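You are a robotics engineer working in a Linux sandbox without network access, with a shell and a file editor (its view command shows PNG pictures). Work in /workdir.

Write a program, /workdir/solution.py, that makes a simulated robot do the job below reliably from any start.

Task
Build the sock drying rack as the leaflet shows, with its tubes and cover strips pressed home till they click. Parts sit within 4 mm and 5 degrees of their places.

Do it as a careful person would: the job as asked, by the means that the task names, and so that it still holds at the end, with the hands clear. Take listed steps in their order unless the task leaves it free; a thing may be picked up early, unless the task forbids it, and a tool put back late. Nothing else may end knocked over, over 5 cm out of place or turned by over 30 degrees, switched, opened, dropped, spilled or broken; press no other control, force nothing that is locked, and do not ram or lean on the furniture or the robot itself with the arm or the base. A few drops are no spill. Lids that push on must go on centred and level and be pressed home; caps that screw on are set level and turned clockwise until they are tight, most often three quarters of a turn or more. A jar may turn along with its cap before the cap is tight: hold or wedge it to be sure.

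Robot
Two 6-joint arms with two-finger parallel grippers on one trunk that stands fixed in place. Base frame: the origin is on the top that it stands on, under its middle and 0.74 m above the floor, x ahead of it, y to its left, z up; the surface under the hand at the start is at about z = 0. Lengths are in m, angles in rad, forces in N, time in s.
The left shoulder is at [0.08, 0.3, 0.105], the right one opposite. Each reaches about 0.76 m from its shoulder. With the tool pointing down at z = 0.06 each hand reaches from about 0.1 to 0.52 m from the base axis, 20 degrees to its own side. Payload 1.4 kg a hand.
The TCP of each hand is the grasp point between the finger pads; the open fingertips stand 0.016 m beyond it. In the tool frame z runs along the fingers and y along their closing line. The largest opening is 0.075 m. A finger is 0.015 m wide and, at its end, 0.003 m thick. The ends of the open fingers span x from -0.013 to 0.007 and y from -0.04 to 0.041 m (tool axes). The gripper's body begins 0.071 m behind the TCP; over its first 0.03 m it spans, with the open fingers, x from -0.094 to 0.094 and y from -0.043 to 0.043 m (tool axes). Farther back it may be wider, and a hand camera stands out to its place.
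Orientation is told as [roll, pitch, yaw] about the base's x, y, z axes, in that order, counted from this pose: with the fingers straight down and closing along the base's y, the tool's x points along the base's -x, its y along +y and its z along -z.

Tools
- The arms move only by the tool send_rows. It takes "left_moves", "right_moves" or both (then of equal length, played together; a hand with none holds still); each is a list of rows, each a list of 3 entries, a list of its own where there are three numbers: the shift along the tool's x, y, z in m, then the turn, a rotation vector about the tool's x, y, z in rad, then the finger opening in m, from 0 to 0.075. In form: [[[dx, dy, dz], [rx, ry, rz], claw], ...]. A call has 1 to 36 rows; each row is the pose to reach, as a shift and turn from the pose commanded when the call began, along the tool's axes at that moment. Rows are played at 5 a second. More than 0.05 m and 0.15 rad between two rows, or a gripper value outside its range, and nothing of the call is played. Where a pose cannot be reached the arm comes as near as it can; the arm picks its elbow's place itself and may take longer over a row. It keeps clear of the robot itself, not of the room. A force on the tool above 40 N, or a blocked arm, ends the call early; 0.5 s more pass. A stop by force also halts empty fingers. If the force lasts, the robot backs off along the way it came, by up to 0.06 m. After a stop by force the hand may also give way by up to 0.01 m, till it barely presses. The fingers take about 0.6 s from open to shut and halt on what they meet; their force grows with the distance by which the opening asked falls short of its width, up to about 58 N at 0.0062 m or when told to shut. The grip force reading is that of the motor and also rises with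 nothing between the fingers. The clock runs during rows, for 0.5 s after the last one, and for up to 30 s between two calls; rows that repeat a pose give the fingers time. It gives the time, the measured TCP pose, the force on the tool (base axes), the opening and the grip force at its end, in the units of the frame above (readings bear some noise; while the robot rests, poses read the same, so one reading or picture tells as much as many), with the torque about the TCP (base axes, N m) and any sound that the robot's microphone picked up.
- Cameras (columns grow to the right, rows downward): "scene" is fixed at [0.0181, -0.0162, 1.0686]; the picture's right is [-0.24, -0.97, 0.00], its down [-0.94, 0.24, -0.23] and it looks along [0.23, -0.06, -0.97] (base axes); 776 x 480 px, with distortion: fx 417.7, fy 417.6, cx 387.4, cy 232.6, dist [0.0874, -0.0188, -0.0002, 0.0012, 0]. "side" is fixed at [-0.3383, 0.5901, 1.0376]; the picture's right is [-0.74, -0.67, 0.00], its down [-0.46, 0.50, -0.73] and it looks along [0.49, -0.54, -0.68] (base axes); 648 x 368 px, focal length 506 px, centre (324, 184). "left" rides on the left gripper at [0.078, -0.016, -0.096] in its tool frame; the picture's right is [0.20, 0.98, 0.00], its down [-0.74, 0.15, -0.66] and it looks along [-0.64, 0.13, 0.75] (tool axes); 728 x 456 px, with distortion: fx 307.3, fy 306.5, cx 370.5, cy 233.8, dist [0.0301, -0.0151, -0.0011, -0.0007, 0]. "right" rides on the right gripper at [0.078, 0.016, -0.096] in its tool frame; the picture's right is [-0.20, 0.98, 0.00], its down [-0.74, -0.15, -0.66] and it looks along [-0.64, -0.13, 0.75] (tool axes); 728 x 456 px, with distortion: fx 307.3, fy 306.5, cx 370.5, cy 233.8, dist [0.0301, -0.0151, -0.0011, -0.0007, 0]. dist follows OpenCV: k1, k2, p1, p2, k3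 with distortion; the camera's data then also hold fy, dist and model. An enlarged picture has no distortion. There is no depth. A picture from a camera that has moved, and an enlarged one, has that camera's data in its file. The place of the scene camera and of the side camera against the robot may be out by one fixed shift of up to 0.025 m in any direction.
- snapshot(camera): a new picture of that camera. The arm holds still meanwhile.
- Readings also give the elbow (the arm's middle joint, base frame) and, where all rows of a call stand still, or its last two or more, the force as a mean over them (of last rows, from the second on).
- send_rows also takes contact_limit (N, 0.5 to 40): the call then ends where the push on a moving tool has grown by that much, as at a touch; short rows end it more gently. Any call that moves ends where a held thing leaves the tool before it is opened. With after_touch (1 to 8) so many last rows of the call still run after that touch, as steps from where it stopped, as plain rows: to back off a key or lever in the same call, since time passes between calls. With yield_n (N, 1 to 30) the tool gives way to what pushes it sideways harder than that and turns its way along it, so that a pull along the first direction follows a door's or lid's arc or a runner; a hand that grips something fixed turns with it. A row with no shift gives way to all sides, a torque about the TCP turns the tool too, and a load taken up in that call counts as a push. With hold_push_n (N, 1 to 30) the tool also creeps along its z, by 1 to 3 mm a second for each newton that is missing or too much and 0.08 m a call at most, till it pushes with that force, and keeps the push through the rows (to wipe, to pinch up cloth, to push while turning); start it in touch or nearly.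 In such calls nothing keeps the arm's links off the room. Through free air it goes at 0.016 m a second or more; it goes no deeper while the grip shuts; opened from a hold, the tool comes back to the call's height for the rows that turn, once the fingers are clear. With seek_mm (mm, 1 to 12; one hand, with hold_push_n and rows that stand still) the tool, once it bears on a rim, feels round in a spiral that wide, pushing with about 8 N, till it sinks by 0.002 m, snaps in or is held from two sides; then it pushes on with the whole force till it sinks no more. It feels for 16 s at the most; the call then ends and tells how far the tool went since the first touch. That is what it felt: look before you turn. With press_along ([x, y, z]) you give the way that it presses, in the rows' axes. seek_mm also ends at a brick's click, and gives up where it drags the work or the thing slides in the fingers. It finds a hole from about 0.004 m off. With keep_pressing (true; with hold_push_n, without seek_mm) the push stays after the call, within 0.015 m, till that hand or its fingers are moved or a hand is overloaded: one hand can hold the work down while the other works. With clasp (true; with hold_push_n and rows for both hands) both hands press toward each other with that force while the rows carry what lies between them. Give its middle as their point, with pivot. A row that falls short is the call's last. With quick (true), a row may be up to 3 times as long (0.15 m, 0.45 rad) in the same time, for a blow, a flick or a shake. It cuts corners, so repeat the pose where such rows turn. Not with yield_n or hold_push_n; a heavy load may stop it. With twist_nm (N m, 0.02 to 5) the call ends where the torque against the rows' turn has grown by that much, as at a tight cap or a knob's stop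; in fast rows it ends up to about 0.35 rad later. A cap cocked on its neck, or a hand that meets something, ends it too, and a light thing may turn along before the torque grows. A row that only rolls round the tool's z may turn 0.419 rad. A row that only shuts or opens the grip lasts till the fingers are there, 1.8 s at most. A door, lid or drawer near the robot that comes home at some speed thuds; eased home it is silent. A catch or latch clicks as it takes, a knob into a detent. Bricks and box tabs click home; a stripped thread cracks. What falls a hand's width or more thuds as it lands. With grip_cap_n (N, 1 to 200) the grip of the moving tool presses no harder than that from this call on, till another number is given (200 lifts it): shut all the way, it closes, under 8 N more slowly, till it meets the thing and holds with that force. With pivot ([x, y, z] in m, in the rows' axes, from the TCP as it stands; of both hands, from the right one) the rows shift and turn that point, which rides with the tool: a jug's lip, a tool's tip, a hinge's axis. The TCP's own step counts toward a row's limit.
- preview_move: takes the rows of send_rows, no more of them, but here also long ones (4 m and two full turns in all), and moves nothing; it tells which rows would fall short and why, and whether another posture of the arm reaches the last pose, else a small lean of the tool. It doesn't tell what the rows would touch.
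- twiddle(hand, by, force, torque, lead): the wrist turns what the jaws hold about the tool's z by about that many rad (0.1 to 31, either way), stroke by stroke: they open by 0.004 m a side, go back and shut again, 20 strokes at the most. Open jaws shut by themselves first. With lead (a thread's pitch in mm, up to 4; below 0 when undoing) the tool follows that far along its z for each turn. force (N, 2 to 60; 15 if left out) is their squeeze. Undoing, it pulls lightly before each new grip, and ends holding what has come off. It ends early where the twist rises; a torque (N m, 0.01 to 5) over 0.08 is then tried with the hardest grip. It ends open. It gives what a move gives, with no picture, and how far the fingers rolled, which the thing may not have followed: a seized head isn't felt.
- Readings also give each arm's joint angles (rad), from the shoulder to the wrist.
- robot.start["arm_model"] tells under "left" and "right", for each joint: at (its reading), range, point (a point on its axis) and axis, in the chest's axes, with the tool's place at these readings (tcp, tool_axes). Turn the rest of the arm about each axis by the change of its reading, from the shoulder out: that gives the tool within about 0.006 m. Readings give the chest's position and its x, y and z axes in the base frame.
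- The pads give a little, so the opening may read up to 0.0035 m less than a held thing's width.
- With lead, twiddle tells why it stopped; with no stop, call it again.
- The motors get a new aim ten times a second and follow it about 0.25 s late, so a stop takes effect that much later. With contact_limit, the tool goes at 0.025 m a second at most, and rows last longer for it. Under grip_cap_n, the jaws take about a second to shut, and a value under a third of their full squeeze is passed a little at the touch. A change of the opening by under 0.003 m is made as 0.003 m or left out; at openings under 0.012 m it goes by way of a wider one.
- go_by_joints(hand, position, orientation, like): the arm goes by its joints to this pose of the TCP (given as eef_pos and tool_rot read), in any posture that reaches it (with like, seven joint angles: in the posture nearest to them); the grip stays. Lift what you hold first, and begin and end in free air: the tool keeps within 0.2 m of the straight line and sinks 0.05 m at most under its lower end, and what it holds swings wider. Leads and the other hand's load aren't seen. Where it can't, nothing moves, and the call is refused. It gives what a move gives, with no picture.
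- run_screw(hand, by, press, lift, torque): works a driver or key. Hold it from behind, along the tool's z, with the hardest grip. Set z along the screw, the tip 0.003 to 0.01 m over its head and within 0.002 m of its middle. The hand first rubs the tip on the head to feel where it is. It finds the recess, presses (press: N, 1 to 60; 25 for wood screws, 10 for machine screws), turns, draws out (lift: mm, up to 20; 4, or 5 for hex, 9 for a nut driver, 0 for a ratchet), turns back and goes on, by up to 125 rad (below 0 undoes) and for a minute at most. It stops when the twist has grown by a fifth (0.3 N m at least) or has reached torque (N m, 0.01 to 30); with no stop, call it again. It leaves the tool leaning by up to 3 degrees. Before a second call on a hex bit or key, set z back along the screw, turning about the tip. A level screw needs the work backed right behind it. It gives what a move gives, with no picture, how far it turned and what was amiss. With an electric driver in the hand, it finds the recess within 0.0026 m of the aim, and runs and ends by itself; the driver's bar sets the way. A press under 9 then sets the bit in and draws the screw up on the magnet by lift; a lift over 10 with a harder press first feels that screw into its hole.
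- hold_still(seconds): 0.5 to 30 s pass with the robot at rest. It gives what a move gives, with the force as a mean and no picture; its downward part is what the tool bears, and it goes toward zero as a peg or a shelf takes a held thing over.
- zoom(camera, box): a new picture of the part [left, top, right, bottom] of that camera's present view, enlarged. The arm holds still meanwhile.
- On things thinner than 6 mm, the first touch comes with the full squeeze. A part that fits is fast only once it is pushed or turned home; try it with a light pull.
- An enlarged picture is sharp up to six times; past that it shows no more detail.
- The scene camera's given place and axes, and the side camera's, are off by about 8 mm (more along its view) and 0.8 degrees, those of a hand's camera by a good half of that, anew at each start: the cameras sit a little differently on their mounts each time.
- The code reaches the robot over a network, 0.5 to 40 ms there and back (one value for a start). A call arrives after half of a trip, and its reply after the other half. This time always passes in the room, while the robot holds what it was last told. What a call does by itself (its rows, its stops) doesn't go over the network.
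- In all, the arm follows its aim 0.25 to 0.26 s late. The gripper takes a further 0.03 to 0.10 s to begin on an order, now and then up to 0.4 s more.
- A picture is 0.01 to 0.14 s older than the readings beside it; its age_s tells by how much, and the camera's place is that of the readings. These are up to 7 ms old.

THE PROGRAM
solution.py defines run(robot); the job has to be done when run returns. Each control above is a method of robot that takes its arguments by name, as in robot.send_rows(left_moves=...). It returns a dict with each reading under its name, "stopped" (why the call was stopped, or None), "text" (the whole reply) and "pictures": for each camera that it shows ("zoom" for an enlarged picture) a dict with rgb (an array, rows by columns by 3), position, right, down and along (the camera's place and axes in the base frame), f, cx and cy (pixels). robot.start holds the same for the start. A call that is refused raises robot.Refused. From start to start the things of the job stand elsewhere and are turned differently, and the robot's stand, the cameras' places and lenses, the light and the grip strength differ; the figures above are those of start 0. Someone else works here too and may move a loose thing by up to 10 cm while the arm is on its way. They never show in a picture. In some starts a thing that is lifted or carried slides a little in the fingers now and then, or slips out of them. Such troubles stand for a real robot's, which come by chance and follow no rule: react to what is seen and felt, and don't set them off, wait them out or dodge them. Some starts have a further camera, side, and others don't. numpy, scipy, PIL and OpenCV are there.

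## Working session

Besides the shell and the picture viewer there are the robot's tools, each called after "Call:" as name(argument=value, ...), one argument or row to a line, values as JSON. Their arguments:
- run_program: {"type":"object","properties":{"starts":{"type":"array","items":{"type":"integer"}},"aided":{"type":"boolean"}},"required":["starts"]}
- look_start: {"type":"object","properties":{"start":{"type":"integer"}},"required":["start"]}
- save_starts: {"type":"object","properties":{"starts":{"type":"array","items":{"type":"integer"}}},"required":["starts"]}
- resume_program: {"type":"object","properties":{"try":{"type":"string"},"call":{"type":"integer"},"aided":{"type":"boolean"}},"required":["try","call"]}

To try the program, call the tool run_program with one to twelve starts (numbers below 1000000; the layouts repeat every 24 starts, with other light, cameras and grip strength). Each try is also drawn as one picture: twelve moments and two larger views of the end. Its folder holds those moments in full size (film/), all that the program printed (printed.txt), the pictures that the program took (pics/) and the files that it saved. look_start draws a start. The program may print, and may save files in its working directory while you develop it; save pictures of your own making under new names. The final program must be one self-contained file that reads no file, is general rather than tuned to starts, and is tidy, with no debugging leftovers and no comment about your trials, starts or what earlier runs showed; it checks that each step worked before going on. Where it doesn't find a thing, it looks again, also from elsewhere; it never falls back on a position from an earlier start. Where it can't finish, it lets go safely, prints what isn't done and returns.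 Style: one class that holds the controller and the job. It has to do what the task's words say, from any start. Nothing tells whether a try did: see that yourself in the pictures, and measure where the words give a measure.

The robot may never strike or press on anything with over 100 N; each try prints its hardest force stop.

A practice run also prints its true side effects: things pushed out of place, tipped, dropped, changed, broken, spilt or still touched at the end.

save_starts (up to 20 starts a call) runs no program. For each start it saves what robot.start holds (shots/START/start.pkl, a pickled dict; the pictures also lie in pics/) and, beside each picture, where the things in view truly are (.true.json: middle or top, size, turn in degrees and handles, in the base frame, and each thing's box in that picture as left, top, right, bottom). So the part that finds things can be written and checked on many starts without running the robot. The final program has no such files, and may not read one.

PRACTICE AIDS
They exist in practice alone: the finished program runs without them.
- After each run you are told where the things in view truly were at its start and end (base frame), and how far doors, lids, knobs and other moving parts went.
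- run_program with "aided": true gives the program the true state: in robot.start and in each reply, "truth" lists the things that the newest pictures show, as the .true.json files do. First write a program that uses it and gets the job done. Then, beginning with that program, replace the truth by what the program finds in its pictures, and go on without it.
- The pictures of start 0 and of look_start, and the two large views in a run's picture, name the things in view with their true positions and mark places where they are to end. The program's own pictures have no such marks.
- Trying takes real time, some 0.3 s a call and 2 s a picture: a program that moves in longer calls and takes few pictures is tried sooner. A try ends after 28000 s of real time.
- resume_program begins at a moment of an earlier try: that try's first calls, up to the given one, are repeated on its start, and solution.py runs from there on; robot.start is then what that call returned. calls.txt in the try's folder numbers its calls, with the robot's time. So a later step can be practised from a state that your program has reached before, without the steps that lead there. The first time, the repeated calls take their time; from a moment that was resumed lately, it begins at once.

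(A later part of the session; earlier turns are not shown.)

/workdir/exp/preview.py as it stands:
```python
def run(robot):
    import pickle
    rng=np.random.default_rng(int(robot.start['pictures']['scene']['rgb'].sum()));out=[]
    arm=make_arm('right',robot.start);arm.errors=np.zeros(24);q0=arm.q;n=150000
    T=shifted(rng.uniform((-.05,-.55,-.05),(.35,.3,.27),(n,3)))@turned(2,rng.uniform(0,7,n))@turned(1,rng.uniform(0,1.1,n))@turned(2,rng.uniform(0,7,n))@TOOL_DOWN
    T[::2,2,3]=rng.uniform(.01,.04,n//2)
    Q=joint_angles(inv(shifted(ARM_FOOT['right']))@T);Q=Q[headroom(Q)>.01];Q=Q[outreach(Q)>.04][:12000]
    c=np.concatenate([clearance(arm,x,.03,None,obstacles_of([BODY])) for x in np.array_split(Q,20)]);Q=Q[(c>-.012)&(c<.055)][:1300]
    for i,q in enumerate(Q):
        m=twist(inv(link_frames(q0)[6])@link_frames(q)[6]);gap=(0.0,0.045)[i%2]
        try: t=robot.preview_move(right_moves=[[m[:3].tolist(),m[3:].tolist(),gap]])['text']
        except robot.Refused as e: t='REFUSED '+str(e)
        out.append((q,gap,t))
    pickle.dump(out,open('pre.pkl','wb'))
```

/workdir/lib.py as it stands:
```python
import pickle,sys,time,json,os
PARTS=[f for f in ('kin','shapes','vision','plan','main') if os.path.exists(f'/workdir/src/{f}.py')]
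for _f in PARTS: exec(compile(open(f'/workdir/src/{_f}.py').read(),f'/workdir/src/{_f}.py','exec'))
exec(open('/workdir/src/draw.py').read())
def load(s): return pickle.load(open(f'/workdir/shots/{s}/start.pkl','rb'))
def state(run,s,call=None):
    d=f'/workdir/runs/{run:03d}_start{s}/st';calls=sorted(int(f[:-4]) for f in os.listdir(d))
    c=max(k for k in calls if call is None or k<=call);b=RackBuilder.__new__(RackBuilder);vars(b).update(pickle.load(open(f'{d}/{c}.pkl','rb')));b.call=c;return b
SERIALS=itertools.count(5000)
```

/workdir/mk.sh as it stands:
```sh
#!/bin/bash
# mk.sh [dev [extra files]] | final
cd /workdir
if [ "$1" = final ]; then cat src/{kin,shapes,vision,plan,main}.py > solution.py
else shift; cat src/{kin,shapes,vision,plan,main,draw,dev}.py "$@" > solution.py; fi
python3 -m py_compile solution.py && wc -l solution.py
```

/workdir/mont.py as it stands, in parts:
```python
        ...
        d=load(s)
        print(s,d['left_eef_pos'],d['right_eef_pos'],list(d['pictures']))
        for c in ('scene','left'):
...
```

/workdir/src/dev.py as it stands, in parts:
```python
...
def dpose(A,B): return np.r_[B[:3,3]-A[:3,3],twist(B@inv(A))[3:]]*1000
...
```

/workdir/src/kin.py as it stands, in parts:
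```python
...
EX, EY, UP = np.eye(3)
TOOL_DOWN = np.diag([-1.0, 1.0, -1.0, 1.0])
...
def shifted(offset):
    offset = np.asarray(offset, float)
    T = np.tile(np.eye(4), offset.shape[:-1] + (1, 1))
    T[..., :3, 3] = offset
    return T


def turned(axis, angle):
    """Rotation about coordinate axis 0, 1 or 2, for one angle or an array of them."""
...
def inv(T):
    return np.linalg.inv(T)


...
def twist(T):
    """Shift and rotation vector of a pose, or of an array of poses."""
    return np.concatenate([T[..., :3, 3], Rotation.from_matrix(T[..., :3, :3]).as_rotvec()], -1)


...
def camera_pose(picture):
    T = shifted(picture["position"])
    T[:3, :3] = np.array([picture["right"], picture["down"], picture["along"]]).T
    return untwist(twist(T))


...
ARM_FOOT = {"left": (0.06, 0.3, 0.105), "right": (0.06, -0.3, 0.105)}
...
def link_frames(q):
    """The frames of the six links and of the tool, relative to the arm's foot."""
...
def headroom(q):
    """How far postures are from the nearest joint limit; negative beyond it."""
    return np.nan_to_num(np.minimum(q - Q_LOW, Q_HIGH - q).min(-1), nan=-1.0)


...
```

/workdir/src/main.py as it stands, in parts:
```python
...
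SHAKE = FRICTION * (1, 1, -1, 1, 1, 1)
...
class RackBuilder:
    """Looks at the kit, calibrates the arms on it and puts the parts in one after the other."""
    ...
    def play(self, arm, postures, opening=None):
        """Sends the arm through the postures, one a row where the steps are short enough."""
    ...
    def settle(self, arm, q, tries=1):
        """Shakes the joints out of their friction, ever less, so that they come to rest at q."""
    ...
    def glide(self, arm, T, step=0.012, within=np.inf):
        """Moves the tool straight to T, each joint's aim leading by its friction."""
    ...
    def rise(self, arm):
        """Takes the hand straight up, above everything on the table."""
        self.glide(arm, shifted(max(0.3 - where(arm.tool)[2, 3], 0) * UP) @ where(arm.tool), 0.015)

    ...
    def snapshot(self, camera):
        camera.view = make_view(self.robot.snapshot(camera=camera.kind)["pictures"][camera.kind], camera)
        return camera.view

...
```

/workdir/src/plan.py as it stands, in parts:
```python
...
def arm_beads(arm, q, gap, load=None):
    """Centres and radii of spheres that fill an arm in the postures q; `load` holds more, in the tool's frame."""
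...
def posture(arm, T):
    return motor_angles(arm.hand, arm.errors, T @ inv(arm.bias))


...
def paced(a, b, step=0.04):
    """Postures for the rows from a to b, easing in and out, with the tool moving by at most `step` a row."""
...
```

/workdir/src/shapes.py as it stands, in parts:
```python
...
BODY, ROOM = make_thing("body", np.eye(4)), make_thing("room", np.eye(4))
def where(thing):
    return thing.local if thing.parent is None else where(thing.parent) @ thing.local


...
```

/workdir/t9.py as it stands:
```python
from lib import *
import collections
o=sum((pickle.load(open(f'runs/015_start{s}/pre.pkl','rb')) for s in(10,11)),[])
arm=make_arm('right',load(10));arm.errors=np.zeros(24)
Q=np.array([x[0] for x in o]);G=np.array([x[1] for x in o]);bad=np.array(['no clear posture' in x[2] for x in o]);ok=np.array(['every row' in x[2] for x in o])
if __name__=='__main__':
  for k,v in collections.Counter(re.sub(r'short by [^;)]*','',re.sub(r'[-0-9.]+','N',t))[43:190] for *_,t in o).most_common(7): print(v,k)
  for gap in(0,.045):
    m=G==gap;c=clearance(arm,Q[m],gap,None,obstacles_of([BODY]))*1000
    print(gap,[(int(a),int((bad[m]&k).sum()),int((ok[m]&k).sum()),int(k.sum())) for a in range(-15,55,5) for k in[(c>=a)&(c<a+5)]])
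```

View /workdir/runs/014_start4/film.png

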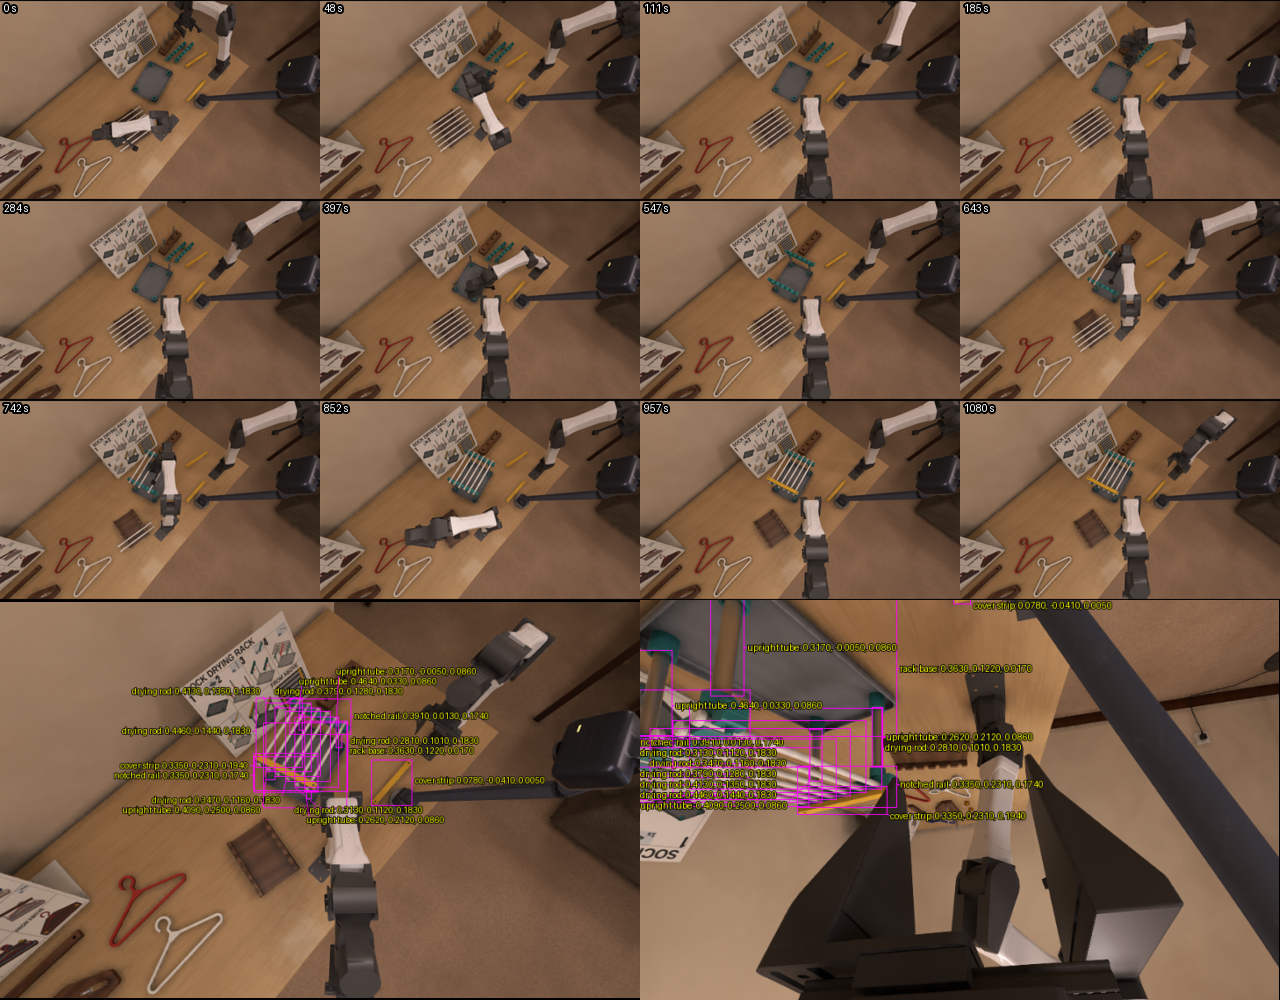

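```bash
cd /workdir && grep -n "PICK right tube" runs/014_start4/log.txt | head -2; awk '/==== PICK/{n++} n==1' runs/014_start4/log.txt | cut -c1-200 | head -60; tail -3 runs/014_start4/printed.txt
```

```text
71:[47 114s] ==== PICK right tube [ 514.6 -301.3   85. ] grasp [ 0.  0. 85.] 33.0
144:[104 212s] ==== PICK right tube [ 503.4 -181.9   85. ] grasp [ 0.  0. 85.] 42.0
[47 114s] ==== PICK right tube [ 514.6 -301.3   85. ] grasp [ 0.  0. 85.] 33.0
[50 127s] settle [-1.  -0.4 -4.3 -1.2 14.3 -0. ]
[52 127s]   fit 23 right: holder 1.00/39 tube 0.99/308 | scene: holder 0.78/40 rail 1.00/47 tube 0.95/306
[52 127s]       link [-1.4 -0.4 -0.5  0.6  0.2  5.1] tube [-0.   0.1 -0.  -0.  -1.9 -0. ]
[52 127s]     tube true [ 494. -301.   85.] tilt 0 est-true [20.5 -0.4 -0. ]
[54 130s] glide [-0.8  0.8  1.2 -2.  -2.1 -2.2] F [-0.5, -0.6, 1.9] gap 0.0461
[56 134s] glide [-0.7 -0.2 -3.1  1.3  7.2 -0.4] F [-3.8, -0.1, -3.5] gap 0.0149
[56 134s] ==== PLACE tube [-112.   76.    6.]
[60 143s]   fit 24 right: base 0.96/157 rod 0.94/249 strip 1.00/36 tube 1.00/59 | scene: base 0.97/223 holder 0.33/6 rail 0.94/51 rod 1.00/12 strip 0.89/210 tube 1.00/43
[60 143s]       link [ 3.  -0.1 -1.5  2.   5.1  4.5] grip [ 0.5 -0.5  2.  -2.5  0.5  1.9]
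[60 143s]     tube true [327.  -8. 161.] tilt 3 est-true [17.  -2.1 -1.3]
[61 147s] settle [ -1.6  -2.2  -1.6 -11.    0.6   1. ]
[63 147s]   fit 25 right: base 0.97/158 rod 0.87/117 strip 0.98/54 tube 1.00/59 | scene: base 0.98/214 rail 0.88/8 rod 1.00/12 strip 0.93/148 tube 0.98/42
[63 147s]       link [ 0.2  0.8  0.5 -6.4  1.5 -3.1] grip [-0.2  0.  -0.7  0.9  8.1 -0.6]
[63 147s]     tube true [316.  -8. 121.] tilt 1 est-true [17.1 -2.2 -0.4]
[63 147s] misplaced [-2.5 -4.3 34.6 -2.5 -3.1 34.6]
[64 152s] settle [ 0.5  0.3 -1.7 -6.4  0.  -2.2]
[66 152s]   fit 26 right: base 0.97/157 rod 0.86/134 strip 1.00/49 tube 1.00/59 | scene: base 0.98/215 rail 0.89/9 rod 1.00/12 strip 0.93/147 tube 0.95/42
[66 152s]       link [-1.   0.8  0.8 -1.2 -0.9 -2. ] grip [-0.2 -0.   0.   0.4  2.4 -0.3]
[66 152s]     tube true [318.  -4. 121.] tilt 0 est-true [16.8 -2.2 -0.8]
[66 152s] misplaced [-0.6  0.8 34.2 -0.7  1.2 34.2]
[67 156s] settle [ 0.9  0.5 -0.8 -1.1 -2.1 -1.5]
[69 156s]   fit 27 right: base 0.98/160 rod 0.88/149 strip 1.00/48 tube 1.00/59 | scene: base 0.98/215 rail 0.91/11 rod 1.00/12 strip 0.91/149 tube 0.98/42
[69 156s]       link [ 0.8 -0.9 -0.2  1.5 -0.5  1.3] grip [ 0.1 -0.   0.1  0.3 -1.6 -0.2]
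[69 156s]     tube true [320.  -5. 121.] tilt 0 est-true [17.4 -2.6 -0.2]
[69 156s] misplaced [ 2.1  0.  34.8  2.  -0.  34.8]
[70 161s] settle [-0.3  0.3  0.5 -2.9  1.1  1.3]
[72 161s]   fit 28 right: base 0.97/156 rod 0.87/134 strip 1.00/50 tube 1.00/59 | scene: base 0.99/215 rail 0.80/10 rod 1.00/12 strip 0.93/150 tube 0.98/42
[72 161s]       link [-0.2  0.6  0.2 -0.3 -0.3 -0.6] grip [-0.2 -0.  -0.  -0.2  2.9  0.1]
[72 161s]     tube true [317.  -5. 123.] tilt 0 est-true [17.6 -2.  -0.4]
[72 161s] misplaced [-1.   0.1 36.6 -1.   0.4 36.6]
[73 163s] glide [ -4.6  -2.9  26.2  30.    1.9 -10.9] F [-0.3, -3.3, 16.3] gap 0.0149
[74 165s] press 6 [ -4.5  -3.5  25.3  25.1   1.5 -10.5] F [-0.59, -2.92, 16.92]
[74 165s] misplaced [-4.6 -1.3 25.4 -4.5 -2.8 25.4]
[75 167s] glide [  1.7  -0.1   2.7   5.3 -13.3   1.9] F [-3.2, -4.2, -3.8] gap 0.0149
[77 167s]   fit 29 right: base 0.93/153 rod 0.94/191 strip 0.97/39 tube 1.00/58 | scene: base 0.98/220 holder 0.00/4 rail 0.97/37 rod 1.00/12 strip 0.91/190 tube 1.00/44
[77 167s]       link [ 0.3 -0.2 -0.8  4.6 -1.1  4.6] grip [ 0.2 -0.1  1.1 -0.   6.7  0.1]
[77 167s]     tube true [321.  -6. 153.] tilt 1 est-true [16.6 -1.9 -1.9]
[78 172s] settle [-1.5 -1.2 -3.1 -5.4  6.8  0.3]
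[80 172s]   fit 30 right: base 0.97/155 rod 0.87/125 strip 1.00/52 tube 1.00/59 | scene: base 0.98/215 rail 0.75/8 rod 1.00/12 strip 0.90/146 tube 0.95/42
[80 172s]       link [-0.4  0.3  0.7 -3.9  2.6 -3.6] grip [-0.2  0.1 -1.1 -0.4  7.4  0.2]
[80 172s]     tube true [316.  -7. 120.] tilt 1 est-true [17.5 -1.8 -0.5]
[80 172s] misplaced [-2.5 -2.5 33.5 -2.1 -1.6 33.5]
[81 176s] settle [ 0.4  1.   2.2  4.  -6.6  2.1]
[83 176s]   fit 31 right: base 0.95/154 rod 0.89/155 strip 0.98/46 tube 1.00/59 | scene: base 0.97/215 rail 0.92/12 rod 1.00/12 strip 0.94/152 tube 1.00/43
[83 176s]       link [-0.7 -0.1  0.  -0.8 -1.3 -1.2] grip [-0.1  0.   0.2  0.1 -0.4 -0.1]
[83 176s]     tube true [319.  -4. 125.] tilt 1 est-true [16.7 -1.8 -0.5]
[83 176s] misplaced [ 0.7  2.2 38.5  0.3  1.9 38.5]
[84 180s] settle [-0.7 -0.5 -2.1 -1.3  5.7 -0.8]
[86 180s]   fit 32 right: base 0.97/156 rod 0.84/143 strip 1.00/48 tube 1.00/59 | scene: base 0.99/215 rail 0.88/8 rod 1.00/12 strip 0.93/147 tube 0.98/43
[86 180s]       link [-0.1  0.4  0.1 -1.   0.6 -1.3] grip [ 0.1  0.  -0.2  0.3 -1.8 -0.2]
[86 180s]     tube true [317.  -6. 121.] tilt 0 est-true [17.4 -2.4 -1.1]
[86 180s] misplaced [-1.6 -0.8 33.9 -1.2 -0.8 33.9]
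[87 185s] settle [ 0.4 -0.1  1.2  1.2  0.  -0.9]
[89 185s]   fit 33 right: base 0.96/158 rod 0.92/157 strip 0.96/47 tube 1.00/58 | scene: base 0.98/215 rail 1.00/11 rod 1.00/12 strip 0.90/153 tube 0.95/43
[89 185s]       link [ 0.8 -0.6 -0.1  1.1 -0.5  1. ] grip [-0.3 -0.   0.1 -0.5  5.8  0.4]
[89 185s]     tube true [320.  -6. 124.] tilt 0 est-true [16.7 -1.9 -1. ]
[89 185s] misplaced [ 1.2 -0.7 37.   1.2 -0.4 37. ]
[90 188s] glide [-1.5  0.6  0.9  2.4  0.9  3.8] F [0.5, -0.6, 0.9] gap 0.0149
[91 189s] press 6 [-0.5 -0.9 -0.4 -2.  -2.   0.6] F [0.1, 0.28, 3.5]
out of reach, approached as far as the arm can: row 5 (row 5: the arm would meet the robot's body; short by 0.007 m and 0.0 rad)
out of reach, approached as far as the arm can: row 5 (row 5: the arm would meet the robot's body; short by 0.008 m and 0.0 rad)
real 969 cpu 59 {'send_rows': (334, 756), 'snapshotscene': (19, 13), 'zoomscene': (105, 62), 'snapshotleft': (51, 34), 'snapshotright': (40, 30), 'go_by_joints': (3, 1)}
```

```bash
cd /workdir && cat > t11.py <<'EOF'
from t9 import *
body=np.array(["robot's body" in x[2] for x in o]);use=ok|(bad&body);Qs=Q[use];y=ok[use]
C,R=arm_beads(arm,Qs,0.075)
def bd(P,row):
    e=np.abs(P-row[:3])-row[3:6];return np.linalg.norm(np.maximum(e,0),axis=-1)-row[6]
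D=np.stack([bd(C,r)-R for r in BODY.shape.bulk],-1)*1000
own=(np.linalg.norm(C[:,9:,None]-C[:,None,:3],axis=3)-R[9:,None]-R[:3]).min((1,2))*1000
d=np.c_[D.min(1),own];k=d.argmin(1);m=d.min(1)
for i,n in enumerate('pole polefoot lfoot lplate rfoot rplate own'.split()):
    print(n,[(int(a),int((~y&s).sum()),int((y&s).sum())) for a in range(-25,45,5) for s in[(k==i)&(m>=a)&(m<a+5)] if s.any()])
EOF
python3 t11.py; for k in tube rail rod strip; do for d in runs/014_start*; do awk -v k=$k '/==== PLACE /{on=($5==k);n=0;l=0} on&&/press 6/{n++} on&&/settle/{l++} on&&/==== PLACED|TROUBLE/{printf "%d/%d ",n,l;on=0}' $d/log.txt; done; echo $k; done
```

```text
pole [(-25, 3, 2), (-20, 4, 2), (-15, 12, 7), (-10, 21, 23), (-5, 10, 32), (0, 6, 34), (5, 8, 34), (10, 4, 28), (15, 4, 30), (20, 0, 34), (25, 0, 31), (30, 0, 29), (35, 0, 29), (40, 0, 24)]
polefoot [(-25, 5, 0), (-20, 9, 0), (-15, 10, 0), (-10, 10, 2), (-5, 5, 4), (0, 8, 6), (5, 3, 6), (10, 0, 18), (15, 1, 16), (20, 0, 9), (25, 2, 13), (30, 0, 15), (35, 0, 9), (40, 0, 7)]
lfoot [(-25, 1, 0), (-20, 3, 0), (-15, 1, 0), (-10, 0, 1), (-5, 2, 0), (0, 2, 2), (5, 3, 1), (10, 0, 1), (15, 0, 1), (20, 0, 3), (25, 1, 2), (30, 0, 2), (35, 0, 3), (40, 0, 3)]
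lplate [(-15, 1, 0), (-10, 0, 1), (-5, 4, 3), (5, 5, 2), (10, 2, 2), (15, 1, 5), (20, 1, 3), (25, 0, 5), (30, 0, 6), (35, 0, 8), (40, 0, 3)]
rfoot [(-25, 17, 1), (-20, 33, 2), (-15, 58, 2), (-10, 68, 8), (-5, 49, 16), (0, 37, 22), (5, 28, 24), (10, 15, 26), (15, 9, 46), (20, 5, 47), (25, 2, 59), (30, 0, 53), (35, 0, 43), (40, 0, 38)]
rplate [(-15, 10, 1), (-10, 24, 2), (-5, 99, 7), (0, 48, 12), (5, 43, 12), (10, 25, 21), (15, 22, 27), (20, 19, 30), (25, 6, 37), (30, 3, 29), (35, 1, 26), (40, 0, 21)]
own [(-10, 1, 0), (0, 1, 1), (5, 1, 3), (10, 1, 0), (15, 0, 3), (20, 0, 3), (25, 0, 3), (30, 0, 8), (35, 0, 7), (40, 0, 12)]
1/2 1/2 1/2 1/3 1/2 1/3 1/3 3/12 1/2 1/3 0/6 3/13 1/3 1/2 1/1 2/4 1/2 1/2 1/4 1/2 1/2 1/3 1/2 1/1 2/8 1/6 1/3 1/1 2/5 1/3 1/2 1/2 1/1 tube
1/2 1/1 1/2 1/2 1/2 1/2 1/3 1/3 1/2 1/2 rail
1/1 1/1 1/2 1/1 1/1 1/2 1/1 1/1 1/1 1/2 1/1 1/1 1/3 1/2 1/1 1/2 1/4 1/2 1/4 1/1 1/1 1/1 1/2 1/1 1/3 1/2 1/2 1/2 1/2 1/1 rod
3/6 1/2 1/2 strip
```

```bash
cd /workdir && cat > t12.py <<'EOF'
from t9 import *
from scipy.optimize import minimize
body=np.array(["robot's body" in x[2] for x in o]);use=ok|(bad&body);Qs=Q[use];y=ok[use]*2.-1
F=link_frames(Qs);F[...,:3,3]*=1000
# generic: hand spheres (link6) + forearm spheres ; body spheres/boxes free
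hand=[(-24,0,-60,78),(85,16,-110,25),(5,25,0,20),(5,-25,0,20),(-45,0,-150,45)][:int(sys.argv[1])]
boxes=[(-13,0,20,1,1,20,42),(-28,0,-58,33,75,1,20),(-90,300,0,1,1,1000,10),(-70,300,-100,20,20,10,20)]
if len(sys.argv)>2: boxes+=[(0,0,-50,1,1,20,40)]
K=len(hand);B=len(boxes);x0=np.r_[np.ravel(hand),np.ravel(boxes),31,50,32].astype(float)
A=np.array([(-30,0,20),(-60,0,100),(-60,0,170),(-60,0,245)])@F[:,2,:3,:3].transpose(0,2,1)+F[:,2,None,:3,3]
def seg(p,a,b):
    d=b-a;t=np.clip(np.sum((p-a)*d,-1)/np.sum(d*d,-1),0,1);return np.linalg.norm(p-a-t[...,None]*d,axis=-1)
def dist(x):
    H=x[:4*K].reshape(-1,4);Bx=x[4*K:-3].reshape(-1,7);fore,elb,ur=x[-3:]
    P=np.concatenate([H[:,:3]@F[:,6,:3,:3].transpose(0,2,1)+F[:,6,None,:3,3],A],1);r=np.r_[H[:,3],elb,fore,fore,fore]
    up=seg(P,F[:,1,None,:3,3],F[:,2,None,:3,3])-ur;up[:,K:]=1000
    P=P.copy();P[...,1]=300-np.abs(P[...,1]-300)
    return np.stack([up]+[np.linalg.norm(np.maximum(np.abs(P-b[:3])-np.abs(b[3:6]),0),axis=-1)-b[6] for b in Bx],-1)-r[:,None]
def loss(x,s):
    D=dist(x).reshape(len(y),-1);m=D.min(1);d=m-s/2*np.log(np.exp(-(D-m[:,None])/(s/2)).sum(1))
    return np.logaddexp(0,-y*d/s).sum()+np.sum(((x-x0)/30)**2)/2
x=x0
for s in(4,2): x=minimize(loss,x,args=(s,),method='L-BFGS-B',options=dict(maxiter=70,eps=1e-3,maxfun=100000)).x
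D=dist(x);d=D.min((1,2));print(x[:4*K].reshape(-1,4).round(),'\n',x[4*K:-3].reshape(-1,7).round(),x[-3:].round())
w=y*d<0;print('wrong',w.sum(),'of',len(y),'false ok at',np.sort(d[w&(y<0)]).round()[-14:],'false bad at',np.sort(d[w&(y>0)]).round()[:8])
print(collections.Counter(np.unravel_index(k.argmin(),k.shape)[1].item() for k in D[y<0]),collections.Counter(np.unravel_index(k.argmin(),k.shape)[0].item() for k in D[y<0]))
EOF
export OMP_NUM_THREADS=1; (timeout 560 python3 t12.py 2 > /tmp/a2.txt &  timeout 560 python3 t12.py 5 x > /tmp/a5.txt; wait); cat /tmp/a2.txt /tmp/a5.txt
```

```text
[[ -30.    0.  -57.   87.]
 [  85.   22. -110.   32.]] 
 [[ -25.   -7.   16.    2.   -3.   16.   37.]
 [ -34.    1.  -63.   41.   75.   -0.   16.]
 [ -82.  303.   -0.    0.   -1. 1000.    5.]
 [ -94.  311.  -97.   10.    8.   13.   55.]] [30. 50. 26.]
wrong 123 of 2185 false ok at [12. 12. 13. 15. 15. 15. 16. 16. 17. 19. 20. 21. 21. 27.] false bad at [-26. -19. -19. -19. -19. -18. -18. -16.]
Counter({2: 568, 0: 128, 4: 78, 1: 18, 3: 5}) Counter({0: 721, 1: 76})
[[ -37.    1.  -75.   80.]
 [  85.   21. -111.   28.]
 [   0.   36.   -9.   33.]
 [  -4.  -42.   -8.   31.]
 [ -45.    3. -150.   40.]] 
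 [[ -24.  -10.   19.    2.    4.   20.   39.]
 [ -28.    1.  -59.   38.   82.   -0.   15.]
 [ -74.  296.   -0.    0.    5. 1000.    2.]
 [ -93.  319. -100.    3.    1.   27.   67.]
 [  -7.   -0.  -48.   -0.    0.   18.   32.]] [30. 50. 30.]
wrong 99 of 2185 false ok at [ 6.  6.  7.  7.  8.  8.  8.  9. 10. 13. 13. 15. 15. 19.] false bad at [-21. -15. -11. -11. -10. -10.  -8.  -8.]
Counter({2: 564, 0: 124, 4: 72, 1: 29, 3: 5, 5: 3}) Counter({0: 403, 2: 159, 3: 151, 1: 84})
```

```bash
cd /workdir && ls -la src; grep -A25 "PICK" runs/014_start13/log.txt | cut -c1-170 | head -30; cat runs/014_start13/calls.txt | sed -n 52,64p | cut -c1-200
```

```text
total 104
drwxr-xr-x  2 agent agent  4096 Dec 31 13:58 .
drwxr-xr-x 11 agent agent  4096 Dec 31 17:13 ..
-rw-r--r--  1 agent agent  4692 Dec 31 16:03 dev.py
-rw-r--r--  1 agent agent   985 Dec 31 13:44 draw.py
-rw-r--r--  1 agent agent  6790 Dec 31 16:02 kin.py
-rw-r--r--  1 agent agent 24732 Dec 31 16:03 main.py
-rw-r--r--  1 agent agent 14403 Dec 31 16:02 plan.py
-rw-r--r--  1 agent agent 13121 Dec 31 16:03 shapes.py
-rw-r--r--  1 agent agent 15390 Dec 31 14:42 vision.py
[48 115s] ==== PICK right tube [ 474.1 -143.4   85. ] grasp [ 0.  0. 85.] 33.0
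[51 128s] settle [-1.2 -1.2 -3.4 -4.8 13.1 -0.2]
[53 128s]   fit 23 right: holder 1.00/41 strip 0.99/119 tube 0.99/322 | scene: holder 0.67/33 tube 0.98/172
[53 128s]       link [ -2.4   1.9  -0.9 -10.2  -2.4  -1.2] tube [-0.1  0.1 -0.   2.2  1.2  0. ]
[53 128s]     tube true [ 471. -147.   85.] tilt 0 est-true [ 3.3  3.6 -0. ]
[57 134s] glide [  4.2   0.8   3.6   5.8 -23.8   2.2] F [-1.5, 0.5, 4.6] gap 0.046
[59 137s] glide [-0.8 -0.4 -5.3 -3.8 12.5  0.6] F [-3.9, -1.7, -2.8] gap 0.0149
[59 137s] ==== PLACE tube [-112.  -76.    6.]
[63 145s]   fit 24 right: base 0.93/90 rod 0.97/640 tube 0.97/68 | scene: base 0.96/112 holder 1.00/30 rail 0.99/72 rod 0.87/256 strip 1.00/59 tube 1.00/1
[63 145s]       link [ 2.2 -0.4  1.2 -0.3 13.   8.6] grip [ -1.   -0.2   0.   14.6  18.2 -10.9]
[63 145s]     tube true [212. 149. 136.] tilt 3 est-true [ 2.7  3.4 18.1]
[64 149s] settle [-0.5 -4.8  9.6 -0.  -4.8 -9.5]
[66 149s]   fit 25 right: base 0.99/74 rod 0.96/637 tube 0.96/68 | scene: base 0.99/112 holder 1.00/33 rail 1.00/72 rod 0.87/256 strip 1.00/59 tube 1.00/1
[66 149s]       link [ 0.6 -0.1 -0.4 -1.8  2.2 -0.4] grip [ 0.7  0.1 -0.2 -5.6 16.3  4.3]
[66 149s]     tube true [206. 146. 114.] tilt 3 est-true [ 3.8  2.6 17.6]
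[66 149s] misplaced [ 1.  -7.8 45.6  0.5 -6.6 45.6]
[67 154s] settle [ 0.1  0.4  8.3 14.7 -4.6  1.1]
[69 154s]   fit 26 right: base 0.95/64 rod 0.95/638 tube 0.93/71 | scene: base 0.97/112 holder 1.00/33 rail 1.00/72 rod 0.88/256 strip 1.00/59 tube 1.00/1
[69 154s]       link [-0.2  0.4 -0.2 -2.  -2.4  0.7] grip [ 0.5  0.1 -0.4 -4.8 26.6  3.5]
[69 154s]     tube true [205. 152. 113.] tilt 4 est-true [ 4.6  2.2 18. ]
[69 154s] misplaced [ 1.1 -1.4 45.   0.3 -0.8 45. ]
[70 158s] settle [-0.7  0.2  8.1 14.9  0.3 -6.4]
[72 158s]   fit 27 right: base 0.95/62 rod 0.94/638 tube 0.93/71 | scene: base 0.98/112 holder 1.00/33 rail 1.00/72 rod 0.88/256 strip 1.00/59 tube 1.00/1
[72 158s]       link [-0.6 -0.1 -0.2  0.6 -0.5 -1.1] grip [-0.7  0.1 -0.9 -0.5 30.8  0.6]
[72 158s]     tube true [205. 153. 113.] tilt 5 est-true [ 3.7  2.1 19.1]
[72 158s] misplaced [ 0.6 -0.5 46.1 -0.4  0.1 46.1]
52 128.4 s snapshot
53 128.5 s zoom
54 130.7 s send_rows
55 131.6 s send_rows
56 132.6 s send_rows
57 133.5 s send_rows
58 134.7 s send_rows
59 136.9 s send_rows
60 143.3 s send_rows
61 144.6 s send_rows
62 144.7 s snapshot
63 144.7 s zoom
64 149.3 s send_rows
```

```bash
cd /workdir && cat > exp/descend.py <<'EOF'

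def run(robot):
    b=RackBuilder(robot);out=[];rng=np.random.default_rng(int(robot.start['left_eef_pos'][0]*1e4))
    for a in b.arms: b.rise(a)
    arm=b.arms[1]
    p=robot.snapshot(camera='right')['pictures']['right'];z=robot.zoom(camera='right',box=[400,20,640,170])['pictures']['zoom']
    print({k:v for k,v in z.items() if k!='rgb'},z['rgb'].shape,twist(inv(camera_pose(p))@camera_pose(z))*1000)
    n=0
    while n<6:
        yaw=rng.uniform(-1.5,-1);T=shifted(ARM_FOOT['right'])@turned(2,yaw)@shifted((rng.uniform(.25,.45),0,rng.uniform(.13,.18)))@turned(1,-rng.uniform(.4,.8))@turned(2,rng.uniform(-1,1))@TOOL_DOWN
        q=posture(arm,T);T1=shifted(-.008*UP)@T;q1=posture(arm,T1)
        if headroom(q)<.06: continue
        n+=1;b.play(arm,paced(arm.command,q))
        for mode in('glide',.7,.9,1.1,1.3):
            b.settle(arm,q);e0=dpose(T,where(arm.tool))
            if mode=='glide': b.glide(arm,T1,.006)
            else:
                sw=np.linspace(q,q1,8)+SHAKE*mode*((-1.)**np.arange(8))[:,None]
                b.play(arm,list(np.repeat(sw,2,axis=0))+[q1])
            out.append((mode,e0,dpose(T1,where(arm.tool))))
    pickle.dump(out,open('desc.pkl','wb'))
EOF
./mk.sh dev exp/descend.py
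```

```text
1591 solution.py
```

Call:
run_program(
  starts=[1,4,8,13],
  aided=true,
)

```text
start 1: the program ran to its end; ended at 248 s after 70 calls; force stops 0; side effects: none; picture: runs/016_start1/film.png
truly, at the start (base frame, m): rack base middle [0.359, 0.235, 0.017], turned -174.0 degrees; notched rail middle [0.314, -0.102, 0.024], turned 0.0 degrees; notched rail middle [0.368, -0.07, 0.024], turned -5.0 degrees; drying rod middle [0.143, 0.588, 0.023], turned -101.0 degrees; drying rod middle [0.176, 0.581, 0.023], turned -101.0 degrees; drying rod middle [0.21, 0.575, 0.023], turned -101.0 degrees; drying rod middle [0.243, 0.568, 0.023], turned -101.0 degrees; drying rod middle [0.277, 0.562, 0.023], turned -101.0 degrees; drying rod middle [0.31, 0.556, 0.023], turned -101.0 degrees; upright tube middle [0.49, 0.038, 0.085], turned -95.0 degrees; upright tube middle [0.485, -0.022, 0.085], turned -95.0 degrees; upright tube middle [0.48, -0.082, 0.085], turned -95.0 degrees; upright tube middle [0.474, -0.142, 0.085], turned -95.0 degrees; cover strip middle [0.137, -0.057, 0.005], turned 29.0 degrees; cover strip middle [0.254, -0.008, 0.005], turned 9.0 degrees; leaflet middle [0.66, 0.201, 0.133], turned -94.0 degrees
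truly, at the end (base frame, m): rack base middle [0.359, 0.235, 0.017], turned -174.0 degrees; notched rail middle [0.314, -0.102, 0.024], turned 0.0 degrees; notched rail middle [0.368, -0.07, 0.024], turned -5.0 degrees; drying rod middle [0.143, 0.588, 0.023], turned -101.0 degrees; drying rod middle [0.176, 0.581, 0.023], turned -101.0 degrees; drying rod middle [0.21, 0.575, 0.023], turned -101.0 degrees; drying rod middle [0.243, 0.568, 0.023], turned -101.0 degrees; drying rod middle [0.277, 0.562, 0.023], turned -101.0 degrees; drying rod middle [0.31, 0.556, 0.023], turned -101.0 degrees; upright tube middle [0.49, 0.038, 0.085], turned -95.0 degrees; upright tube middle [0.485, -0.022, 0.085], turned -95.0 degrees; upright tube middle [0.48, -0.082, 0.085], turned -95.0 degrees; upright tube middle [0.474, -0.142, 0.085], turned -95.0 degrees; cover strip middle [0.137, -0.057, 0.005], turned 29.0 degrees; cover strip middle [0.254, -0.008, 0.005], turned 9.0 degrees; leaflet middle [0.66, 0.201, 0.133], turned -94.0 degrees
{'position': array([ 0.3, -0.3,  0.3]), 'right': array([0.2, 1. , 0.1]), 'down': array([ 0.3, -0.2,  0.9]), 'along': array([ 0.9, -0.1, -0.3]), 'f': 936.7, 'cx': -86.2, 'cy': 644.9, 'age_s': 0.03} (453, 728, 3) [ 0.   0.1 -0.  -0.4 -0.   0.1]

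start 4: the program ran to its end; ended at 249 s after 70 calls; force stops 0; side effects: none; picture: runs/016_start4/film.png
truly, at the start (base frame, m): rack base middle [0.364, 0.123, 0.017], turned 105.0 degrees; notched rail middle [0.344, -0.215, 0.024], turned 1.0 degrees; notched rail middle [0.398, -0.179, 0.024], turned -3.0 degrees; drying rod middle [0.154, 0.486, 0.023], turned -102.0 degrees; drying rod middle [0.187, 0.48, 0.023], turned -102.0 degrees; drying rod middle [0.221, 0.473, 0.023], turned -102.0 degrees; drying rod middle [0.254, 0.466, 0.023], turned -102.0 degrees; drying rod middle [0.287, 0.459, 0.023], turned -102.0 degrees; drying rod middle [0.321, 0.452, 0.023], turned -102.0 degrees; upright tube middle [0.479, -0.121, 0.085], turned -85.0 degrees; upright tube middle [0.484, -0.181, 0.085], turned -85.0 degrees; upright tube middle [0.489, -0.241, 0.085], turned -85.0 degrees; upright tube middle [0.494, -0.301, 0.085], turned -85.0 degrees; cover strip middle [0.078, -0.041, 0.005], turned -179.0 degrees; cover strip middle [0.239, -0.246, 0.005], turned 168.0 degrees; rod rest middle [0.238, 0.469, 0.013], turned -102.0 degrees
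truly, at the end (base frame, m): rack base middle [0.364, 0.123, 0.017], turned 105.0 degrees; notched rail middle [0.344, -0.215, 0.024], turned 1.0 degrees; notched rail middle [0.398, -0.179, 0.024], turned -3.0 degrees; drying rod middle [0.154, 0.486, 0.023], turned -102.0 degrees; drying rod middle [0.187, 0.48, 0.023], turned -102.0 degrees; drying rod middle [0.221, 0.473, 0.023], turned -102.0 degrees; drying rod middle [0.254, 0.466, 0.023], turned -102.0 degrees; drying rod middle [0.287, 0.459, 0.023], turned -102.0 degrees; drying rod middle [0.321, 0.452, 0.023], turned -102.0 degrees; upright tube middle [0.479, -0.121, 0.085], turned -85.0 degrees; upright tube middle [0.484, -0.181, 0.085], turned -85.0 degrees; upright tube middle [0.489, -0.241, 0.085], turned -85.0 degrees; upright tube middle [0.494, -0.301, 0.085], turned -85.0 degrees; cover strip middle [0.078, -0.041, 0.005], turned -179.0 degrees; cover strip middle [0.239, -0.246, 0.005], turned 168.0 degrees; rod rest middle [0.238, 0.469, 0.013], turned -102.0 degrees
{'position': array([ 0.3, -0.3,  0.3]), 'right': array([0.2, 1. , 0.1]), 'down': array([ 0.3, -0.2,  0.9]), 'along': array([ 0.9, -0.1, -0.3]), 'f': 936.7, 'cx': -86.2, 'cy': 644.9, 'age_s': 0.039} (453, 728, 3) [-0. -0. -0. -0.  0. -0.]

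start 8: the program ran to its end; ended at 245 s after 70 calls; force stops 0; side effects: none; picture: runs/016_start8/film.png
truly, at the start (base frame, m): rack base middle [0.32, 0.128, 0.017], turned -88.0 degrees; notched rail middle [0.337, -0.199, 0.024], turned -1.0 degrees; notched rail middle [0.383, -0.212, 0.024], turned 1.0 degrees; drying rod middle [0.186, 0.495, 0.023], turned -112.0 degrees; drying rod middle [0.217, 0.482, 0.023], turned -112.0 degrees; drying rod middle [0.249, 0.469, 0.023], turned -112.0 degrees; drying rod middle [0.28, 0.457, 0.023], turned -112.0 degrees; drying rod middle [0.312, 0.444, 0.023], turned -112.0 degrees; drying rod middle [0.343, 0.431, 0.023], turned -112.0 degrees; upright tube middle [0.493, -0.108, 0.085], turned -89.0 degrees; upright tube middle [0.494, -0.168, 0.085], turned -89.0 degrees; upright tube middle [0.494, -0.229, 0.085], turned -99.0 degrees; upright tube middle [0.495, -0.288, 0.085], turned -89.0 degrees; cover strip middle [0.086, -0.034, 0.005], turned -172.0 degrees; cover strip middle [0.282, -0.154, 0.005], turned 1.0 degrees; tube holder middle [0.494, -0.198, 0.016], turned -89.0 degrees
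truly, at the end (base frame, m): rack base middle [0.32, 0.128, 0.017], turned -88.0 degrees; notched rail middle [0.337, -0.199, 0.024], turned -1.0 degrees; notched rail middle [0.383, -0.212, 0.024], turned 1.0 degrees; drying rod middle [0.186, 0.495, 0.023], turned -112.0 degrees; drying rod middle [0.217, 0.482, 0.023], turned -112.0 degrees; drying rod middle [0.249, 0.469, 0.023], turned -112.0 degrees; drying rod middle [0.28, 0.457, 0.023], turned -112.0 degrees; drying rod middle [0.312, 0.444, 0.023], turned -112.0 degrees; drying rod middle [0.343, 0.431, 0.023], turned -112.0 degrees; upright tube middle [0.493, -0.108, 0.085], turned -89.0 degrees; upright tube middle [0.494, -0.168, 0.085], turned -89.0 degrees; upright tube middle [0.494, -0.229, 0.085], turned -99.0 degrees; upright tube middle [0.495, -0.288, 0.085], turned -89.0 degrees; cover strip middle [0.086, -0.034, 0.005], turned -172.0 degrees; cover strip middle [0.282, -0.154, 0.005], turned 1.0 degrees; rod rest middle [0.265, 0.463, 0.013], turned -112.0 degrees
{'position': array([ 0.3, -0.3,  0.3]), 'right': array([0.2, 1. , 0.1]), 'down': array([ 0.3, -0.2,  0.9]), 'along': array([ 0.9, -0.1, -0.3]), 'f': 936.7, 'cx': -86.2, 'cy': 644.9, 'age_s': 0.04} (453, 728, 3) [ 0.   0.   0.   0.5 -0.1 -0.1]

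start 13: the program ran to its end; ended at 249 s after 70 calls; force stops 0; side effects: none; picture: runs/016_start13/film.png
truly, at the start (base frame, m): rack base middle [0.309, 0.238, 0.017], turned 6.0 degrees; notched rail middle [0.326, -0.129, 0.024], turned 1.0 degrees; notched rail middle [0.112, -0.01, 0.024], turned -173.0 degrees; drying rod middle [0.257, 0.573, 0.023], turned -106.0 degrees; drying rod middle [0.29, 0.564, 0.023], turned -106.0 degrees; drying rod middle [0.323, 0.554, 0.023], turned -106.0 degrees; drying rod middle [0.356, 0.545, 0.023], turned -106.0 degrees; drying rod middle [0.388, 0.536, 0.023], turned -106.0 degrees; drying rod middle [0.421, 0.527, 0.023], turned -106.0 degrees; upright tube middle [0.467, 0.033, 0.085], turned -89.0 degrees; upright tube middle [0.468, -0.027, 0.085], turned -89.0 degrees; upright tube middle [0.469, -0.087, 0.085], turned -89.0 degrees; upright tube middle [0.471, -0.147, 0.085], turned -89.0 degrees; cover strip middle [0.193, -0.076, 0.005], turned -8.0 degrees; cover strip middle [0.626, -0.063, 0.005], turned -177.0 degrees; rod rest middle [0.34, 0.55, 0.013], turned -106.0 degrees
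truly, at the end (base frame, m): rack base middle [0.309, 0.238, 0.017], turned 6.0 degrees; notched rail middle [0.326, -0.129, 0.024], turned 1.0 degrees; notched rail middle [0.112, -0.01, 0.024], turned -173.0 degrees; drying rod middle [0.257, 0.573, 0.023], turned -106.0 degrees; drying rod middle [0.29, 0.564, 0.023], turned -106.0 degrees; drying rod middle [0.323, 0.554, 0.023], turned -106.0 degrees; drying rod middle [0.356, 0.545, 0.023], turned -106.0 degrees; drying rod middle [0.388, 0.536, 0.023], turned -106.0 degrees; drying rod middle [0.421, 0.527, 0.023], turned -106.0 degrees; upright tube middle [0.467, 0.033, 0.085], turned -89.0 degrees; upright tube middle [0.468, -0.027, 0.085], turned -89.0 degrees; upright tube middle [0.469, -0.087, 0.085], turned -89.0 degrees; upright tube middle [0.471, -0.147, 0.085], turned -89.0 degrees; cover strip middle [0.193, -0.076, 0.005], turned -8.0 degrees; cover strip middle [0.626, -0.063, 0.005], turned -177.0 degrees; rod rest middle [0.34, 0.55, 0.013], turned -106.0 degrees
{'position': array([ 0.3, -0.3,  0.3]), 'right': array([0.2, 1. , 0.1]), 'down': array([ 0.2, -0.2,  1. ]), 'along': array([ 1. , -0.1, -0.3]), 'f': 936.7, 'cx': -86.2, 'cy': 644.9, 'age_s': 0.097} (453, 728, 3) [ 0.   0.   0.1 -0.3  0.   0.1]
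```

```bash
cd /workdir && python3 -c "
import pickle,glob,numpy as np
np.set_printoptions(precision=1,suppress=True,linewidth=170)
o=sum((pickle.load(open(f,'rb')) for f in glob.glob('runs/016_*/desc.pkl')),[])
def tip(e): return e[:,:3]+np.cross(e[:,3:],[0,0,-.085])
e=np.array([x[1] for x in o]);print('settle',e.mean(0),e.std(0),np.percentile(np.hypot(*e[:,:2].T),[50,75,90,100]),np.percentile(np.hypot(*tip(e)[:,:2].T),[50,75,90,100]))
for m in('glide',.7,.9,1.1,1.3):
    e=np.array([x[2] for x in o if x[0]==m]);print(m,e.mean(0),e.std(0),np.percentile(np.hypot(*e[:,:2].T),[50,75,90,100]),np.percentile(np.hypot(*tip(e)[:,:2].T),[50,75,90,100]))
"
```

```text
settle [-0.   0.  -0.2  0.4  0.2 -0. ] [0.6 0.7 1.7 5.4 2.5 2.2] [0.6 1.  1.3 2.3] [0.8 1.2 1.9 3.5]
glide [-0.   0.2 -1.9  7.6  2.6  0.5] [0.5 1.  1.9 4.7 2.3 1.6] [0.6 1.6 1.8 2.3] [1.1 1.5 2.2 2.6]
0.7 [-0.1  0.4 -2.5 15.5  4.7  0.1] [0.5 0.9 2.1 5.1 2.9 1.5] [1.  1.2 1.5 2.2] [2.  2.5 3.1 3.4]
0.9 [-0.3  0.8 -3.1 14.4  4.3  0.5] [0.7 1.3 1.8 6.2 3.8 1.9] [1.1 1.7 3.2 3.3] [1.7 3.4 4.7 5.4]
1.1 [-0.1  0.8 -2.9 11.5  3.   0.2] [0.8 1.1 2.1 5.4 3.4 2.1] [1.3 1.8 2.5 3. ] [1.8 2.9 3.3 4.4]
1.3 [ 0.   1.1 -2.2  8.5  1.7  3. ] [0.7 1.1 1.9 5.2 3.1 2.3] [1.2 1.8 2.3 3.9] [1.8 2.7 3.3 4.3]
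```

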